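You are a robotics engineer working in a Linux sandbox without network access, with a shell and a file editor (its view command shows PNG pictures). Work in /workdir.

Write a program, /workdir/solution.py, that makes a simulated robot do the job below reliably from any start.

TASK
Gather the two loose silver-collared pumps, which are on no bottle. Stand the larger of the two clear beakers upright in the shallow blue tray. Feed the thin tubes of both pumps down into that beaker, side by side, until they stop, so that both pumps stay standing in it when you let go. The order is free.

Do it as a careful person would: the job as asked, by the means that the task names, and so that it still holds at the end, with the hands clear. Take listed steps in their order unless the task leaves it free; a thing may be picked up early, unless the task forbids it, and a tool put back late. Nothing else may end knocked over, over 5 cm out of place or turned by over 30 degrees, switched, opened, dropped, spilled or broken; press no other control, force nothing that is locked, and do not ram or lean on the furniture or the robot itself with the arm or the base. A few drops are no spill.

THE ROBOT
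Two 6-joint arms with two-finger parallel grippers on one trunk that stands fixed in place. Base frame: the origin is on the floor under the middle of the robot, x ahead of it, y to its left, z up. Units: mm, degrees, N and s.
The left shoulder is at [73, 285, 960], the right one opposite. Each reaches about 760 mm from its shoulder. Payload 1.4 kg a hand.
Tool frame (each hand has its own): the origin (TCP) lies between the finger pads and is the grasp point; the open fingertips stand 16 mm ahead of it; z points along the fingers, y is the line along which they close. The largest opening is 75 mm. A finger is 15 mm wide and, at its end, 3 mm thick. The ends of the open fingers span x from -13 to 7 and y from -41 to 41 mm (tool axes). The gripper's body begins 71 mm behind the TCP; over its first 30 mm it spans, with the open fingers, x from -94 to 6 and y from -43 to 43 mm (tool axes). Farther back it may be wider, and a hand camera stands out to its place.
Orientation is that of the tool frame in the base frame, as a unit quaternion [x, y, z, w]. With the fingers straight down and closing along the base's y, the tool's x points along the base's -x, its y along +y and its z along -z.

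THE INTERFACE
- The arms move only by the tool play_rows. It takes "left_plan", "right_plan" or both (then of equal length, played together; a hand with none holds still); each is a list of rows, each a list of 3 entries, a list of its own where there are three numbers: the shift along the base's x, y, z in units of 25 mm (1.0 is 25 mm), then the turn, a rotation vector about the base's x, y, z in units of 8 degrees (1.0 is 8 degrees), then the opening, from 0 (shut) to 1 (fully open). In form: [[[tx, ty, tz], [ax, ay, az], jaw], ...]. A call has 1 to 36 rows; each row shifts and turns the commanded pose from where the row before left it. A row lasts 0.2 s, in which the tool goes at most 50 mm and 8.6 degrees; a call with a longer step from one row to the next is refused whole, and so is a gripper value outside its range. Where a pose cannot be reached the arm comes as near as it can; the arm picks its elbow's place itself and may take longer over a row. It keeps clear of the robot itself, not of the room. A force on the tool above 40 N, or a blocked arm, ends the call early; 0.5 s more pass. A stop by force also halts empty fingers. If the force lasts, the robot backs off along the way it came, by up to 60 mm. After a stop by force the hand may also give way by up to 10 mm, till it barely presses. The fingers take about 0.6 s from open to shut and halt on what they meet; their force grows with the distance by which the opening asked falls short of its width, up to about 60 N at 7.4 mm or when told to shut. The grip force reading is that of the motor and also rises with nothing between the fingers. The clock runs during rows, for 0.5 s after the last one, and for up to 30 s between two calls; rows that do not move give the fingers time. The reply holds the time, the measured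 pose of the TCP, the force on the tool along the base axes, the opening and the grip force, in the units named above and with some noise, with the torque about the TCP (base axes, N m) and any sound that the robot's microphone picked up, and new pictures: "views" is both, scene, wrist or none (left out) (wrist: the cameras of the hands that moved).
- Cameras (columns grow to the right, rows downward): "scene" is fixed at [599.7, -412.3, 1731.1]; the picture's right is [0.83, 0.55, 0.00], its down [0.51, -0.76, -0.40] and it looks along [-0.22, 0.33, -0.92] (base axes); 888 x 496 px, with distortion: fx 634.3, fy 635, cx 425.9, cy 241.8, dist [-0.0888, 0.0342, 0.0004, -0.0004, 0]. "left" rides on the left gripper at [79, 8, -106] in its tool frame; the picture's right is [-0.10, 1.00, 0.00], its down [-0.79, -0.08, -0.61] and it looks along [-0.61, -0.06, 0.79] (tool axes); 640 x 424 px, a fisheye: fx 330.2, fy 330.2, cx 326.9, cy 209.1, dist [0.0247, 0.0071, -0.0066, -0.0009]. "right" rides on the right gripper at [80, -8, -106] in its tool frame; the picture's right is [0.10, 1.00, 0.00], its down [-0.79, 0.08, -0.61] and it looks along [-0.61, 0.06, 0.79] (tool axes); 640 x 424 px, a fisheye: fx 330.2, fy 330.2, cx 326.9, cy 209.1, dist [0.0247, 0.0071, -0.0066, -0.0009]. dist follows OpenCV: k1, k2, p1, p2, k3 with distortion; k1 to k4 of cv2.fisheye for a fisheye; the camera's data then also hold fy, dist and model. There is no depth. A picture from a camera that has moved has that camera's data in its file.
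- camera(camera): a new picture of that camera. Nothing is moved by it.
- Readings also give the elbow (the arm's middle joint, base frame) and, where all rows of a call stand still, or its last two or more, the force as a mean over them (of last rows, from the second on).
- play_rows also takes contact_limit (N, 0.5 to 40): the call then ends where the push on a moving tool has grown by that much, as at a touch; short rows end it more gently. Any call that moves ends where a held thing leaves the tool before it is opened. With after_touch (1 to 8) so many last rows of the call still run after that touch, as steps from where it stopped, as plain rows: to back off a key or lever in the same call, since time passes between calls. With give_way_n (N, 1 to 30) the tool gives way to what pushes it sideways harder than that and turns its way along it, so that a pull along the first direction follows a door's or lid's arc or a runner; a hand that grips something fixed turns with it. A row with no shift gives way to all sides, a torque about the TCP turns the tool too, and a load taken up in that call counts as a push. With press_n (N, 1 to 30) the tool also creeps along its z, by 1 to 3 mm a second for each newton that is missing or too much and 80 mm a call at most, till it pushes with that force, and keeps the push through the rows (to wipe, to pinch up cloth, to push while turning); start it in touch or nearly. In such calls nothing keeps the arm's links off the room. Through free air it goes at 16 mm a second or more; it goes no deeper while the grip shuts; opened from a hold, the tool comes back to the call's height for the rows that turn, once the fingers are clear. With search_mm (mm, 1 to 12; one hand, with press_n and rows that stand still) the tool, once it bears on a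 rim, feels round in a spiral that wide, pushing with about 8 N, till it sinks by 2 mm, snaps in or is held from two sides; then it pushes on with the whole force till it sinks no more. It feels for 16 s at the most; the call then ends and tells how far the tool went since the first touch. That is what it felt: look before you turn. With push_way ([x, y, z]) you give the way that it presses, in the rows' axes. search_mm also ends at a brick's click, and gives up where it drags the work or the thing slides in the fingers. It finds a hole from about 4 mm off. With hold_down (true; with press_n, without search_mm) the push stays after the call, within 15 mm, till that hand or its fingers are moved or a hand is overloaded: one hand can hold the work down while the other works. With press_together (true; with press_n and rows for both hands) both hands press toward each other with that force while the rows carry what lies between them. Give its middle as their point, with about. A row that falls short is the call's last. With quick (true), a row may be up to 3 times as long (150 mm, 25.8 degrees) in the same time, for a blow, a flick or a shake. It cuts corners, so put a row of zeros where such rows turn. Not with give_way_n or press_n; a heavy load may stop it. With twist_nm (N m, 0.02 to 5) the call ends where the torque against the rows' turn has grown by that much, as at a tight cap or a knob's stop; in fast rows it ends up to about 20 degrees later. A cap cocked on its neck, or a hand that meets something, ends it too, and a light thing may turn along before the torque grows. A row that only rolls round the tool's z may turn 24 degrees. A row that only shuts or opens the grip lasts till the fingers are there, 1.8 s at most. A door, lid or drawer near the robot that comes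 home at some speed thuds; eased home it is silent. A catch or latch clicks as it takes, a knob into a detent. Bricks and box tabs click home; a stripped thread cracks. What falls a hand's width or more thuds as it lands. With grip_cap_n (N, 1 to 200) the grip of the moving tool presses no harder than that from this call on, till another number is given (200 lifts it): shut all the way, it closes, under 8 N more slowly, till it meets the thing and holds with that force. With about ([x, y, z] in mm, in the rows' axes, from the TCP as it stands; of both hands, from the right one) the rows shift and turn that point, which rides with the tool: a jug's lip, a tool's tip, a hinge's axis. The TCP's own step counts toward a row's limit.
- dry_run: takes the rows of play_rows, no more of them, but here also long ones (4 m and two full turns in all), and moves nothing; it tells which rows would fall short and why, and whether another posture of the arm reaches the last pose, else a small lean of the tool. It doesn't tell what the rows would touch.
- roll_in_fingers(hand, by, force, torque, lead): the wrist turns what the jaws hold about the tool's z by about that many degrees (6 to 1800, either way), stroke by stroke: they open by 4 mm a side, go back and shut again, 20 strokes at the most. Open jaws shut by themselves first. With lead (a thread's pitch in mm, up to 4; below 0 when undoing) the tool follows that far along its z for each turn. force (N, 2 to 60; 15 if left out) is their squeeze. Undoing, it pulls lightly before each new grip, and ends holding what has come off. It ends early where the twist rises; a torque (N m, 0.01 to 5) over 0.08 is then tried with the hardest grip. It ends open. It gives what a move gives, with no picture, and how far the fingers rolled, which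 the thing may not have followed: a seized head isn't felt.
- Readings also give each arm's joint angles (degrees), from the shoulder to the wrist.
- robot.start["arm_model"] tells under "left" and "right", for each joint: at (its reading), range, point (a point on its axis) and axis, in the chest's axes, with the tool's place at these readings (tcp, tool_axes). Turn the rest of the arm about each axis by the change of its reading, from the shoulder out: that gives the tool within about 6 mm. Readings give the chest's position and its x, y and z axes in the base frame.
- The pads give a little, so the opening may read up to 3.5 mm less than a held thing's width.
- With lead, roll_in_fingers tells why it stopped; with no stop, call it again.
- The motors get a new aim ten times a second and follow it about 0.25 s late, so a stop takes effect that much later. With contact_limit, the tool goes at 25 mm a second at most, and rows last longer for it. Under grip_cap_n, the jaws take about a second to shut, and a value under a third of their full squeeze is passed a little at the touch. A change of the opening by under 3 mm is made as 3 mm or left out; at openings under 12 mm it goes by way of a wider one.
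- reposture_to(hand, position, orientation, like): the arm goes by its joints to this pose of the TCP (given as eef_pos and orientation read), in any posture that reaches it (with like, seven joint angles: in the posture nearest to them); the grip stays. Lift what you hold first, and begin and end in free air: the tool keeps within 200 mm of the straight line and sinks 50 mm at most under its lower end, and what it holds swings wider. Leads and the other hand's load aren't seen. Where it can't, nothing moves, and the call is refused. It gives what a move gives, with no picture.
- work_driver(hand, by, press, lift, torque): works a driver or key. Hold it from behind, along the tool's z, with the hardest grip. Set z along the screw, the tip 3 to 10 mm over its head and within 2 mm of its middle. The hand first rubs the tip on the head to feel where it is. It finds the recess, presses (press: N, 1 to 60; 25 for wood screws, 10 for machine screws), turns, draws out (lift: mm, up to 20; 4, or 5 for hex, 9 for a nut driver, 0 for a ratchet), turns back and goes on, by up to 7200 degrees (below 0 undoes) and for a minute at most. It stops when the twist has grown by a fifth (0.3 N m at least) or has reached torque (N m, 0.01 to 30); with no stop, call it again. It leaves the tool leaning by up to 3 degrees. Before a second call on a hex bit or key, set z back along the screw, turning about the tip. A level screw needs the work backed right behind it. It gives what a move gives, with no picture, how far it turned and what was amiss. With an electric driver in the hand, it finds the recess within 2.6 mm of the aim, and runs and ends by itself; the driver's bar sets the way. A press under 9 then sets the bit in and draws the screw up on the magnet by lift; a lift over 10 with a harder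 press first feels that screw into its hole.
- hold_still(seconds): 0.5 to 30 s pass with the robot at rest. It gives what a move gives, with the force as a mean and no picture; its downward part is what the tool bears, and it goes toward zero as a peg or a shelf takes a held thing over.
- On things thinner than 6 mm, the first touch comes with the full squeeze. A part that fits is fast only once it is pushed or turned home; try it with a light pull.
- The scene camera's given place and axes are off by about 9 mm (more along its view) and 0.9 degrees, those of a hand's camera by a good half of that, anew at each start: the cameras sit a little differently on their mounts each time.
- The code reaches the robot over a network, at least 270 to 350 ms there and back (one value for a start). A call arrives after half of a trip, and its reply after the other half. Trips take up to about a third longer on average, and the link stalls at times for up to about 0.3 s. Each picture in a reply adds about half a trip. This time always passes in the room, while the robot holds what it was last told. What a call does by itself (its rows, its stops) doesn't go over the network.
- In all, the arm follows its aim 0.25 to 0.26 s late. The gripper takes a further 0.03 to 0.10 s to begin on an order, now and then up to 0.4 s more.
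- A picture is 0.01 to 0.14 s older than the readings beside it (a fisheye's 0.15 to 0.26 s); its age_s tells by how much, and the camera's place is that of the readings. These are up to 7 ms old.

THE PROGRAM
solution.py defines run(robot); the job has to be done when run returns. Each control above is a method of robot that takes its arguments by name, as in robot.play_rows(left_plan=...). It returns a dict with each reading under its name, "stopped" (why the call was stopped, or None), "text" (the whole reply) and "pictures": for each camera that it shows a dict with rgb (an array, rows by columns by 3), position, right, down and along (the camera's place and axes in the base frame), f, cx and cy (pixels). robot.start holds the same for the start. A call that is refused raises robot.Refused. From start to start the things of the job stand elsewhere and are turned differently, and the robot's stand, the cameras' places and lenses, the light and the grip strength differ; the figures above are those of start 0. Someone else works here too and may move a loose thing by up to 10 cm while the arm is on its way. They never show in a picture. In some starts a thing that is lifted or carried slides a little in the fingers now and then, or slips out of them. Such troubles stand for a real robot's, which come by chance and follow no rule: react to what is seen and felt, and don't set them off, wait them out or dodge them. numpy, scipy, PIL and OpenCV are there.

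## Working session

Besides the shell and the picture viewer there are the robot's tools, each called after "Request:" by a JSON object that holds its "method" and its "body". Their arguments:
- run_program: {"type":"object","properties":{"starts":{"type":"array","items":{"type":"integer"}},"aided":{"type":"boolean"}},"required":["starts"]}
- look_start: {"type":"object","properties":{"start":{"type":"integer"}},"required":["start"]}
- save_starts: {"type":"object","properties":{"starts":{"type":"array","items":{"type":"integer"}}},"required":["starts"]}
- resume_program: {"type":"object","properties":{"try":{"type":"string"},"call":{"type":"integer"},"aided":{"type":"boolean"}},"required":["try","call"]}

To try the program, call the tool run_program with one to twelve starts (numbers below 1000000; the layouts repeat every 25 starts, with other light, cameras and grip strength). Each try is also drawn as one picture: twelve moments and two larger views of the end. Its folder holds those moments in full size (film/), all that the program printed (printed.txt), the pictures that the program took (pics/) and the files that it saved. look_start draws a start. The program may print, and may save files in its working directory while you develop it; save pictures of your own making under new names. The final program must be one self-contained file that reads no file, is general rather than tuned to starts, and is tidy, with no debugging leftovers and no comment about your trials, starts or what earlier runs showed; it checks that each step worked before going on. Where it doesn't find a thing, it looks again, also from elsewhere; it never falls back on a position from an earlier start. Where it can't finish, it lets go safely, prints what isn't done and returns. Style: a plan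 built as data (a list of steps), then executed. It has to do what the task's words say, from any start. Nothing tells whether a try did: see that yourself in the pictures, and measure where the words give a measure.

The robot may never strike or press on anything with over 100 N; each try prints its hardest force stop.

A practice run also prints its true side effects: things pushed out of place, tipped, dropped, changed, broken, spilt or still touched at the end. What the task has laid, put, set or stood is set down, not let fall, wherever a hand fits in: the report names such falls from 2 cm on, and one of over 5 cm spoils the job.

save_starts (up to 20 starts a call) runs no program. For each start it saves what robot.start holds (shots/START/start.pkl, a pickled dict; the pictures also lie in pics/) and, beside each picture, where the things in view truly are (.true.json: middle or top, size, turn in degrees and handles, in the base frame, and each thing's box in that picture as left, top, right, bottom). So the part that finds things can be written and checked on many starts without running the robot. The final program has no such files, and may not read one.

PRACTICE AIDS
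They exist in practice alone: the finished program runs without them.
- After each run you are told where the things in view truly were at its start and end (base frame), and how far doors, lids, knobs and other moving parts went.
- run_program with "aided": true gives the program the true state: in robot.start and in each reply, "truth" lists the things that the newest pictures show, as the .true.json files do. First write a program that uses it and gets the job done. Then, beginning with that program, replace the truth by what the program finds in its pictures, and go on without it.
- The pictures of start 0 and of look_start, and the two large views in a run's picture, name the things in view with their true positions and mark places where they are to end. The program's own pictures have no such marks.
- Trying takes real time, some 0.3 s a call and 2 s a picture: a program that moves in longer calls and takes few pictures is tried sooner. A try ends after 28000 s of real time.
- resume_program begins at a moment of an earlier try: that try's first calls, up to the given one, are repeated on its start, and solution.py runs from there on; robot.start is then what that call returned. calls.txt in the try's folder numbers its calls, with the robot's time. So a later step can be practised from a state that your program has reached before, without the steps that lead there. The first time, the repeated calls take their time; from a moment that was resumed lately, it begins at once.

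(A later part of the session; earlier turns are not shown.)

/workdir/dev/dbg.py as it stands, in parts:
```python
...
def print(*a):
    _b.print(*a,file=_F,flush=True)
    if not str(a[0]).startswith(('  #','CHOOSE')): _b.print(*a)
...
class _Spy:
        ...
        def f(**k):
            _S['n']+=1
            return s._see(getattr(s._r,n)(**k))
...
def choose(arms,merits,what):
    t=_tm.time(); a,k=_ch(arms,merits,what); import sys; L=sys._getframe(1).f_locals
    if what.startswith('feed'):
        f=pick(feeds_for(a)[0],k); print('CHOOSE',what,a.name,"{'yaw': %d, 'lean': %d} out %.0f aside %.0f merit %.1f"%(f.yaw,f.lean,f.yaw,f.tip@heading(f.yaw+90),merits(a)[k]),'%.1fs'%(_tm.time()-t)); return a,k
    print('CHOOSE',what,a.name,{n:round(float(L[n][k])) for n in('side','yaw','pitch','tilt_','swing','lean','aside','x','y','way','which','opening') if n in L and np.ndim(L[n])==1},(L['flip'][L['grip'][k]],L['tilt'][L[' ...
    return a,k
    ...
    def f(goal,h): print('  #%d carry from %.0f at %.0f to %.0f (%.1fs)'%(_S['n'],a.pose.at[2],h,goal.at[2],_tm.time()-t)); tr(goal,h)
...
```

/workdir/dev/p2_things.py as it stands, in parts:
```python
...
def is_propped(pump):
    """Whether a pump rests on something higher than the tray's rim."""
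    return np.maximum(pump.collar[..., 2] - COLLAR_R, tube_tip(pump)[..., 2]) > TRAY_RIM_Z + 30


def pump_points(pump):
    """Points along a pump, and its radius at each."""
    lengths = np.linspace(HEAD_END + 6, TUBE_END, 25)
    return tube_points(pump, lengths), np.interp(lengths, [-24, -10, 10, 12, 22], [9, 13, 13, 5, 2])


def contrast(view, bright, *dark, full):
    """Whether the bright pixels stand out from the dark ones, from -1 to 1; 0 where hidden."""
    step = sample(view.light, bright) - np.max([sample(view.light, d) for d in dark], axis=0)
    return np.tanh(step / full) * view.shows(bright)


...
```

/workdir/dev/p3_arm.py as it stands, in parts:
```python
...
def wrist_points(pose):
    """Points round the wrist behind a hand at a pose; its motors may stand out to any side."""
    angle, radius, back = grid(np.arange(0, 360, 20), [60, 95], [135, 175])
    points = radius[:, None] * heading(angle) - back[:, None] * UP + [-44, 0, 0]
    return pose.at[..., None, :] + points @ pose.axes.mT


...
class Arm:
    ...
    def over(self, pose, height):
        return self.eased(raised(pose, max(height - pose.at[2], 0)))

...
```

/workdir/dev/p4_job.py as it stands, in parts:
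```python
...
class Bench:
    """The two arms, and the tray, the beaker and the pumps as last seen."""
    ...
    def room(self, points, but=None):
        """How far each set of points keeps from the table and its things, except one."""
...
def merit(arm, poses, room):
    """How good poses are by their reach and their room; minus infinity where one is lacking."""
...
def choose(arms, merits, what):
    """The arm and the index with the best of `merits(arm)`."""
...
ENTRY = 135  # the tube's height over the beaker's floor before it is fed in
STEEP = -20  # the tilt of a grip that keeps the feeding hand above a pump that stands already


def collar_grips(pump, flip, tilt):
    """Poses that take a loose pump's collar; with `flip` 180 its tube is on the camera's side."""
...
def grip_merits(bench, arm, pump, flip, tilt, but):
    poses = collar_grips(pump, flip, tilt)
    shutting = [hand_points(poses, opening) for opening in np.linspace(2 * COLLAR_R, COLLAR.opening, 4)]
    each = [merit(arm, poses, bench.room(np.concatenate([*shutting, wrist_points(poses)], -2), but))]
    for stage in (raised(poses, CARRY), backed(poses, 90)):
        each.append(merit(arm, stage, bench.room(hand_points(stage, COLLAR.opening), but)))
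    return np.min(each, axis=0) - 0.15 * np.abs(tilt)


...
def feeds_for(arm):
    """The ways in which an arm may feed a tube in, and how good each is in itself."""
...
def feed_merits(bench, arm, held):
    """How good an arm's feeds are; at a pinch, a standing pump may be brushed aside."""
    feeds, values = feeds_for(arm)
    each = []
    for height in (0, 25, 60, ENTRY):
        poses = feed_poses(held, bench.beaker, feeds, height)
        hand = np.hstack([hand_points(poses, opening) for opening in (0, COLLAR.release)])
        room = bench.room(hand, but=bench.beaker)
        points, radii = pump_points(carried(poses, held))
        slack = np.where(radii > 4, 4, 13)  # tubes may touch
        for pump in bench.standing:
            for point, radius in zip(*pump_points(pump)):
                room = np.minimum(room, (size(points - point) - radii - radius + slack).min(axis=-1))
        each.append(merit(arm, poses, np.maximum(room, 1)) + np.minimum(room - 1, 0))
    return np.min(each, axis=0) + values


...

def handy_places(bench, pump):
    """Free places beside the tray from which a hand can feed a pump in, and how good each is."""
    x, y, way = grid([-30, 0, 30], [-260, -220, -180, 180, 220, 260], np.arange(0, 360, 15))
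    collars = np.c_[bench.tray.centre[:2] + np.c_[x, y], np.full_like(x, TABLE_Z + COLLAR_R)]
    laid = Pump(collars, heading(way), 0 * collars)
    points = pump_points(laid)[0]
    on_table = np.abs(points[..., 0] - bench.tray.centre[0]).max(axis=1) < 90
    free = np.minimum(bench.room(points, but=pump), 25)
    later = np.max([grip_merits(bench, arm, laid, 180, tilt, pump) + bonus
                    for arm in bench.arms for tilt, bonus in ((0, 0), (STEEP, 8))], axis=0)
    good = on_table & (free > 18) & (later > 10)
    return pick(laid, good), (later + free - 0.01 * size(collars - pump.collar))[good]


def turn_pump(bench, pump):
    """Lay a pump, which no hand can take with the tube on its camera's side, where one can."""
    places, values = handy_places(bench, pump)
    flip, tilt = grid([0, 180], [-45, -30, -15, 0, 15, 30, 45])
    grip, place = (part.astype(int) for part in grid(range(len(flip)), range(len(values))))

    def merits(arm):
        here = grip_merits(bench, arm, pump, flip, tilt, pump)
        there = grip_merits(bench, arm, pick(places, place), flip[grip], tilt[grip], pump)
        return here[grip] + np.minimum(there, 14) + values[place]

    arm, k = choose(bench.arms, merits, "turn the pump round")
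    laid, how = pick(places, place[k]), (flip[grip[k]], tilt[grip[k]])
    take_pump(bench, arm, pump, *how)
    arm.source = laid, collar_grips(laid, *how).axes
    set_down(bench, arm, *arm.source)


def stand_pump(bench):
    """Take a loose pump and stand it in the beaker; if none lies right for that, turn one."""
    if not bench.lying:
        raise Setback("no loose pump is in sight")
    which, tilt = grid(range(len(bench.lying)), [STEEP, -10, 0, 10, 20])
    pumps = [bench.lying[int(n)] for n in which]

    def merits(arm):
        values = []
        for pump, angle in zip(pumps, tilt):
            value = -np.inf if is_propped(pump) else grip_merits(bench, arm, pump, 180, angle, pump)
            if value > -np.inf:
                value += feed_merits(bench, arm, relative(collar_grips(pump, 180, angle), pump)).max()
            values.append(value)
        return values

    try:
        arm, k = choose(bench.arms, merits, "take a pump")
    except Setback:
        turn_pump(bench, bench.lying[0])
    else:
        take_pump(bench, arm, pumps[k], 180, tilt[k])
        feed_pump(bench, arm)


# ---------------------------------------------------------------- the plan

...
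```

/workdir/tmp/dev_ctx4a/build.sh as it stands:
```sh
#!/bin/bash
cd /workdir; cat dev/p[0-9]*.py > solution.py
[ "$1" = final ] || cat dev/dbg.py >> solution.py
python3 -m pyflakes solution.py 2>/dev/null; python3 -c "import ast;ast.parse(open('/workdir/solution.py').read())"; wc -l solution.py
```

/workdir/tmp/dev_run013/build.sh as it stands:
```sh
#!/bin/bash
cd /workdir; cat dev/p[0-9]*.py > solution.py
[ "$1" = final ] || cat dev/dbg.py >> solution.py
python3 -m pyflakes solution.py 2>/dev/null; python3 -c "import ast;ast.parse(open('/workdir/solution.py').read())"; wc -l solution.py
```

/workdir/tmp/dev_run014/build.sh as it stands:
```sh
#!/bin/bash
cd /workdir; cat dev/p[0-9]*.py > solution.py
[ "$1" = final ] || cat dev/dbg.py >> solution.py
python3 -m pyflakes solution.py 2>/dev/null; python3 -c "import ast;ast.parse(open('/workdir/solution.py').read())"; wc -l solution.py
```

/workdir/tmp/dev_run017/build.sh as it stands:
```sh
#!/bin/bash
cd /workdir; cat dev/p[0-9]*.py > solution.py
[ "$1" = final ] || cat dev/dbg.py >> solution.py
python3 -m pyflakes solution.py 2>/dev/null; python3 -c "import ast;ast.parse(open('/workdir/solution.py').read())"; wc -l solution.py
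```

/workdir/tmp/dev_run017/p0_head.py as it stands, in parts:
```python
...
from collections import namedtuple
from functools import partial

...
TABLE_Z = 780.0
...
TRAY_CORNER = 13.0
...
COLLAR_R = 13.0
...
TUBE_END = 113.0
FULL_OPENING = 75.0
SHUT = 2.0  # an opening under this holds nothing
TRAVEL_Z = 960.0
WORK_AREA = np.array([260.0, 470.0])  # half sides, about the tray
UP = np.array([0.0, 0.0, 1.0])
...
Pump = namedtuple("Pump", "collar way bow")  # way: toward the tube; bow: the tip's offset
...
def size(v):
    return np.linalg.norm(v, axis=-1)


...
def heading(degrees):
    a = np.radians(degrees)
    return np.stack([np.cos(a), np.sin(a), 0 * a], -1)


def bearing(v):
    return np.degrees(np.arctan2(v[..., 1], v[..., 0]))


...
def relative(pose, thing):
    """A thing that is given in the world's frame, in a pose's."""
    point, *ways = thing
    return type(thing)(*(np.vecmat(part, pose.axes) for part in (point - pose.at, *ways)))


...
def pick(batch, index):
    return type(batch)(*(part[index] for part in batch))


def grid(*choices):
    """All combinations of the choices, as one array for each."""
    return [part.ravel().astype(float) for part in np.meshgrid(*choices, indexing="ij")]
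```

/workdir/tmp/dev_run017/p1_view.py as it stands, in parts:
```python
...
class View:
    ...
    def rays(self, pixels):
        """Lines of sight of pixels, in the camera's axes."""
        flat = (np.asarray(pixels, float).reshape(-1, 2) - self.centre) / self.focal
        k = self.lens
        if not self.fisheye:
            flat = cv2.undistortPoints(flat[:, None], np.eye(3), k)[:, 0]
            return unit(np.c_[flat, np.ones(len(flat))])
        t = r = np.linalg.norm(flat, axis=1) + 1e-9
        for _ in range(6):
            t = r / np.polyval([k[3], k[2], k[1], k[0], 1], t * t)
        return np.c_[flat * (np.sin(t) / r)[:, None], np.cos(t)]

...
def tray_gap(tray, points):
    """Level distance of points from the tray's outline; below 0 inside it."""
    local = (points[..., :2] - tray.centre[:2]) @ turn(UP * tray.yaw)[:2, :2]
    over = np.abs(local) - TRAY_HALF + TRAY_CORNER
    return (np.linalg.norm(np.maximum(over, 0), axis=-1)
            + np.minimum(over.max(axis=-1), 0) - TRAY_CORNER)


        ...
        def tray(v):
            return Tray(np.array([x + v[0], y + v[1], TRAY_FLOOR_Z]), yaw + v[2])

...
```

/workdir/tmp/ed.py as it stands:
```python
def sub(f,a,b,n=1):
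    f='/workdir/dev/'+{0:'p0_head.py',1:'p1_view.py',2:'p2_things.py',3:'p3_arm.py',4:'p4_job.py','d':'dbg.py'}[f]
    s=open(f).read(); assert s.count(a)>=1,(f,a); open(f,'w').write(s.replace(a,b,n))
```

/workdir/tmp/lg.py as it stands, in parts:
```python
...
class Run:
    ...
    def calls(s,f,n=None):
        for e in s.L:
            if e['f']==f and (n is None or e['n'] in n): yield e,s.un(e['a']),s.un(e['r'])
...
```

View /workdir/tmp/m.png

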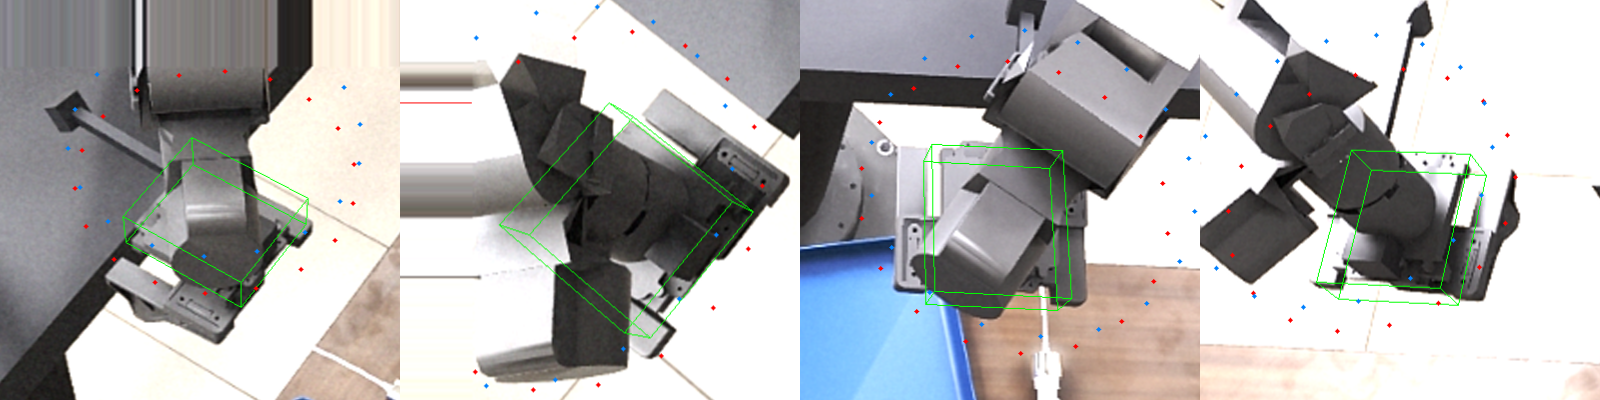

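```bash
cd /workdir && python3 - <<'E'
exec(open('/workdir/tmp/ed.py').read())
sub(3,'''    """Points round the wrist behind a hand at a pose; its motors may stand out to any side."""
    angle, radius, back = grid(np.arange(0, 360, 20), [60, 95], [135, 175])
    points = radius[:, None] * heading(angle) - back[:, None] * UP + [-44, 0, 0]
''','''    """The middles of balls that cover the wrist's motors, which may stand out to any side."""
    points = 55 * heading(np.arange(0, 360, 30)) + [-44, 0, -165]
''')
sub(0,'''FULL_OPENING = 75.0
''','''FULL_OPENING = 75.0
WRIST_BALL_R = 42.0
''')
sub(4,'''    each = [merit(arm, poses, bench.room(np.concatenate([*shutting, wrist_points(poses)], -2), but))]
''','''    each = [merit(arm, poses, np.minimum(bench.room(np.concatenate(shutting, -2), but),
                                         bench.room(wrist_points(poses), but) - WRIST_BALL_R))]
''')
E
cat > tmp/t59.py <<'E'
exec(open('tmp/lg.py').read())
class Rb: pass
import re
for d in sys.argv[1:]:
    R=Run('runs/'+d); rb=Rb(); rb.start=pickle.load(open(R.d+'/log.pkl','rb'))[3]; b=Bench(rb)
    L=[(e,a,r) for e,a,r in R.calls('find_loose_pumps') if len(r)==1][0]; b.tray=L[1][1]; b.lying=L[2]
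    e,a,r=[x for x in R.calls('fit_standing_pump') if x[2][1]>.5][0]; b.beaker=a[1]; b.standing=[r[0]]
    def take_pump(bench,arm,pump,flip,tilt): print('  take',arm.name,int(flip),int(tilt),end=''); arm.held=relative(collar_grips(pump,flip,tilt),pump)
    def set_down(bench,arm,laid,axes): print(' lay',(laid.collar-b.tray.centre).round()[:2],round(bearing(laid.way)),end=''); b.lying=[laid]
    def feed_pump(bench,arm):
        m=feed_merits(b,arm,arm.held); f=pick(feeds_for(arm)[0],m.argmax()); print(' feed yaw %d lean %d aside %.0f merit %.1f'%(f.yaw,f.lean,f.tip@heading(f.yaw+90),m.max()),end='')
    t=time.time(); print(d,b.tray.centre.round()[:2],'first',round(bearing(r[0].collar-b.beaker.foot)),end=''); stand_pump(b); stand_pump(b); print(' %.0fs'%(time.time()-t))
E
python3 tmp/t59.py 019_start6 019_start45 019_start19 012_start22 012_start23 013_start25 013_start27 011_start14; dev/build.sh
```

```text
019_start6 [457.  10.] first -71  take right 0 0 lay [ -30. -180.] -45  take right 180 -20 feed yaw 90 lean 24 aside -0 merit 22.8 17s
019_start45 [408.  62.] first -69  take right 0 0 lay [ -30. -180.] -60  take right 180 -10 feed yaw 90 lean 24 aside -6 merit 21.9 19s
019_start19 [552. -40.] first -66  take right 0 15 lay [ -30. -180.] -60  take right 180 -10 feed yaw 75 lean 24 aside 6 merit 11.6 9s
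012_start22 [459.  76.] first -71  take right 0 0 lay [ -30. -180.] -45  take right 180 -20 feed yaw 75 lean 24 aside 6 merit 20.4 18s
012_start23 [390.  60.] first -80  take right 0 0 lay [ -30. -180.] 15  take left 180 -20 feed yaw -60 lean 14 aside -0 merit 8.2 17s
013_start25 [487. -65.] first -77  take right 0 0 lay [ -30. -260.] 75  take right 180 -10 feed yaw 75 lean 24 aside -0 merit 22.5 15s
013_start27 [538.  33.] first -85  take right 0 15 lay [ -30. -220.] -60  take right 180 -20 feed yaw 60 lean 19 aside 6 merit 12.0 11s
011_start14 [406.  25.] first -72  take right 0 0 lay [ -30. -220.] -75  take right 180 -20 feed yaw 90 lean 24 aside -0 merit 22.8 19s
1434 solution.py
```

```bash
cd /workdir && python3 - <<'E'
exec(open('/workdir/tmp/ed.py').read())
s=open('/workdir/dev/p4_job.py').read()
a=s.index('def handy_places('); b=s.index('def turn_pump(')
s=s[:a]+'''def standing_merits(bench, arm, pumps, but):
    """How good it is, for each tilt and each of some flat lying pumps, to take it and feed it in."""
    return np.array([grip_merits(bench, arm, pumps, 180, tilt, but) + feed_merits(
        bench, arm, relative(collar_grips(pick(pumps, 0), 180, tilt), pick(pumps, 0))).max() for tilt in TILTS])


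def handy_places(bench, pump):
    """Free places beside the tray from which a hand can feed a pump in, and how good each is."""
    x, y, way = grid([-30, 0, 30], [-260, -220, -180, 180, 220, 260], np.arange(0, 360, 15))
    collars = np.c_[bench.tray.centre[:2] + np.c_[x, y], np.full_like(x, TABLE_Z + COLLAR_R)]
    laid = Pump(collars, heading(way), 0 * collars)
    points = pump_points(laid)[0]
    on_table = np.abs(points[..., 0] - bench.tray.centre[0]).max(axis=1) < 90
    free = np.minimum(bench.room(points, but=pump), 25)
    later = np.max([standing_merits(bench, arm, laid, pump) for arm in bench.arms], axis=(0, 1))
    good = on_table & (free > 18) & (later > -np.inf)
    return pick(laid, good), (later + free - 0.01 * size(collars - pump.collar))[good]


'''+s[b:]
a=s.index('    which, tilt = grid(range(len(bench.lying))'); b=s.index('# ---------------------------------------------------------------- the plan')
s=s[:a]+'''    pumps = Pump(*map(np.array, zip(*bench.lying)))

    def merits(arm):
        return np.hstack([np.where(is_propped(pump), -np.inf, standing_merits(bench, arm, pick(pumps, [n]), pump)[:, 0])
                          for n, pump in enumerate(bench.lying)])

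    try:
        arm, k = choose(bench.arms, merits, "take a pump")
    except Setback:
        turn_pump(bench, bench.lying[0])
    else:
        take_pump(bench, arm, bench.lying[k // len(TILTS)], 180, TILTS[k % len(TILTS)])
        feed_pump(bench, arm)


'''+s[b:]
open('/workdir/dev/p4_job.py','w').write(s)
sub(4,'''STEEP = -20  # the tilt of a grip that keeps the feeding hand above a pump that stands already
''','''TILTS = (-20, -10, 0, 10, 20)  # of a grip for feeding; the lower, the higher the hand over the beaker
''')
E
grep -n "def room" -A 16 dev/p4_job.py
```

```text
88:    def room(self, points, but=None):
89-        """How far each set of points keeps from the table and its things, except one."""
90-        z = points[..., 2]
91-        rim = np.maximum(np.abs(tray_gap(self.tray, points) + 3) - 3, 0)
92-        gaps = [z - ground(self.tray, points) + 12, np.hypot(rim, np.maximum(z - TRAY_RIM_Z, 0))]
93-        if self.beaker and self.beaker is not but:
94-            off = points - self.beaker.foot
95-            out, over = size(off[..., :2]) - BEAKER_R, off[..., 2] - BEAKER_H
96-            wall = np.where(over > -10, np.abs(out), out) - 1
97-            gaps.append(np.hypot(np.maximum(wall, 0), np.maximum(over, 0)))
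98-        for pump in self.lying + self.standing:
99-            if pump is not but:
100-                gaps += [size(points - point) - radius for point, radius in zip(*pump_points(pump))]
101-        return np.min([gap.min(axis=-1) for gap in gaps], axis=0)
102-
103-
104-# ---------------------------------------------------------------- taking and setting down
```

```bash
cd /workdir && python3 - <<'E'
exec(open('/workdir/tmp/ed.py').read())
s=open('/workdir/dev/p4_job.py').read()
a=s.index('def standing_merits('); b=s.index('def turn_pump(')
s=s[:a]+'''def grip_and_feed_merits(bench, arm, pump, but):
    """How good each tilt is for taking a flat lying pump, or each of many, and feeding it in."""
    model = Pump(np.zeros(3), heading(0), np.zeros(3))
    return np.array([grip_merits(bench, arm, pump, 180, tilt, but)
                     + feed_merits(bench, arm, relative(collar_grips(model, 180, tilt), model)).max()
                     for tilt in TILTS])


def handy_places(bench, pump):
    """Free places beside the tray from which a hand can feed a pump in, and how good each is."""
    x, y, way = grid([-30, 0, 30], [-260, -220, -180, 180, 220, 260], np.arange(0, 360, 15))
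    collars = np.c_[bench.tray.centre[:2] + np.c_[x, y], np.full_like(x, TABLE_Z + COLLAR_R)]
    laid = Pump(collars, heading(way), 0 * collars)
    points = pump_points(laid)[0]
    on_table = np.abs(points[..., 0] - bench.tray.centre[0]).max(axis=1) < 90
    free = np.minimum(bench.room(points, but=pump), 25)
    later = np.max([grip_and_feed_merits(bench, arm, laid, pump) for arm in bench.arms], axis=(0, 1))
    good = on_table & (free > 18) & (later > -np.inf)
    return pick(laid, good), (later + free - 0.01 * size(collars - pump.collar))[good]


'''+s[b:]
a=s.index('    pumps = Pump(*map(np.array'); b=s.index('# ---------------------------------------------------------------- the plan')
s=s[:a]+'''    flat = [pump for pump in bench.lying if not is_propped(pump)]

    def merits(arm):
        return np.ravel([grip_and_feed_merits(bench, arm, pump, pump) for pump in flat])

    try:
        arm, k = choose(bench.arms, merits, "take a pump")
    except Setback:
        turn_pump(bench, bench.lying[0])
    else:
        which, tilt = divmod(k, len(TILTS))
        take_pump(bench, arm, flat[which], 180, TILTS[tilt])
        feed_pump(bench, arm)


'''+s[b:]
open('/workdir/dev/p4_job.py','w').write(s)
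sub(0,'''    return np.linalg.norm(v, axis=-1)''','''    return np.sqrt(np.einsum("...i,...i", v, v))''')
sub(1,'''    return (np.linalg.norm(np.maximum(over, 0), axis=-1)
            + np.minimum(over.max(axis=-1), 0) - TRAY_CORNER)''','''    return size(np.maximum(over, 0)) + np.minimum(over.max(axis=-1), 0) - TRAY_CORNER''')
sub(1,'np.linalg.norm(flat, axis=1)','size(flat)')
sub(4,'''            if pump is not but:
                gaps += [size(points - point) - radius for point, radius in zip(*pump_points(pump))]
        return np.min([gap.min(axis=-1) for gap in gaps], axis=0)''','''            if pump is not but:
                gaps.append(pump_gap(pump, points))
        return np.min(gaps, axis=(0, -1))''')
sub(4,'''        for pump in bench.standing:
            for point, radius in zip(*pump_points(pump)):
                room = np.minimum(room, (size(points - point) - radii - radius + slack).min(axis=-1))
''','''        for pump in bench.standing:
            room = np.minimum(room, (pump_gap(pump, points) - radii + slack).min(axis=-1))
''')
sub(2,'''def contrast(''','''def pump_gap(pump, points):
    """Distance of points from a pump."""
    return reduce(np.minimum, (size(points - point) - radius for point, radius in zip(*pump_points(pump))))


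def contrast(''')
sub(0,'from functools import partial','from functools import partial, reduce')
sub('d',"else L['tilt'][k] if 'tilt' in L else ''","else TILTS[k%5] if 'flat' in L else ''")
E
python3 tmp/t59.py 019_start6 019_start45 019_start19 012_start22 012_start23 013_start25 013_start27 011_start14 017_start44 012_start24; dev/build.sh
```

```text
019_start6 [457.  10.] first -71  take right 0 0 lay [ -30. -180.] -45  take right 180 -20 feed yaw 90 lean 24 aside -0 merit 22.8 21s
019_start45 [408.  62.] first -69  take right 0 0 lay [ -30. -180.] -60  take right 180 -10 feed yaw 90 lean 24 aside -6 merit 21.9 20s
019_start19 [552. -40.] first -66  take right 0 15 lay [ -30. -180.] -60  take right 180 -10 feed yaw 75 lean 24 aside 6 merit 11.6 20s
012_start22 [459.  76.] first -71  take right 0 0 lay [ -30. -180.] -45  take right 180 -20 feed yaw 75 lean 24 aside 6 merit 20.4 21s
012_start23 [390.  60.] first -80  take right 0 0 lay [ -30. -180.] -45  take right 180 -20 feed yaw 75 lean 24 aside -6 merit 22.2 22s
013_start25 [487. -65.] first -77  take right 0 0 lay [ -30. -180.] -60  take right 180 -10 feed yaw 75 lean 24 aside -0 merit 22.5 22s
013_start27 [538.  33.] first -85  take right 0 15 lay [ -30. -220.] -60  take right 180 -20 feed yaw 60 lean 19 aside 6 merit 12.0 23s
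011_start14 [406.  25.] first -72  take right 0 0 lay [ -30. -220.] -75  take right 180 -20 feed yaw 90 lean 24 aside -0 merit 22.8 22s
017_start44 [555. -46.] first -55  take right 0 15 lay [ -30. -180.] -60  take right 180 -10 feed yaw 75 lean 24 aside -0 merit 11.2 19s
012_start24 [552. -33.] first -77  take right 0 0 lay [ -30. -180.] -60  take right 180 -10 feed yaw 75 lean 24 aside 6 merit 22.5 21s
1438 solution.py
```

```bash
cd /workdir; ls; wc -l dev/*.py solution.py; cat dev/build.sh; cat tmp/sm.sh
```

```text
dev
pics
runs
shots
solution.py
start0
tmp
   121 dev/dbg.py
    22 dev/e1.py
    30 dev/e2.py
     6 dev/e3.py
    88 dev/lib0.py
   121 dev/p0_head.py
   204 dev/p1_view.py
   301 dev/p2_things.py
   247 dev/p3_arm.py
   444 dev/p4_job.py
  1438 solution.py
  3022 total
#!/bin/bash
cd /workdir; cat dev/p[0-9]*.py > solution.py
[ "$1" = final ] || cat dev/dbg.py >> solution.py
python3 -m pyflakes solution.py 2>/dev/null; python3 -c "import ast;ast.parse(open('/workdir/solution.py').read())"; wc -l solution.py
#!/bin/bash
# short summary of a run's debug log: low scores, big errors, setbacks
for d in "$@"; do echo "== $d"; python3 - "$d" <<'P'
import re,sys
for l in open(sys.argv[1]+'/dbg.txt'):
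    l=l.rstrip(); m=re.match(r'  #(\d+) t\d+ (\w+) (\d\.\d\d)? ?',l); e=re.search(r'err \[([^\]]*)\]',l)
    err=sum(float(x)**2 for x in e.group(1).split())**.5 if e else 0
    if m and m.group(3):
        s=float(m.group(3)); f=m.group(2)
        if f=='fit_standing_pump': show=.33<s<.55
        elif f=='fit_beaker': show=(s>.5 and 5<err) or (s<.55 and err<8)
        else: show=s<.55 or 8<err<60
        if show: print(l[:140])
    elif 'slide' in l:
        v=re.search(r'miss \[([^\]]*)\]',l)
        if sum(float(x)**2 for x in v.group(1).split())**.5>5: print(l)
    elif 'find_loose' in l or 'carry' in l or ('register' in l and 'None' not in l): pass
    elif l.startswith('CHOOSE'): print('   ',re.sub(r"[{}':]|CHOOSE| \d\.\ds",'',l))
    else: print(l[:200])
P
done
```

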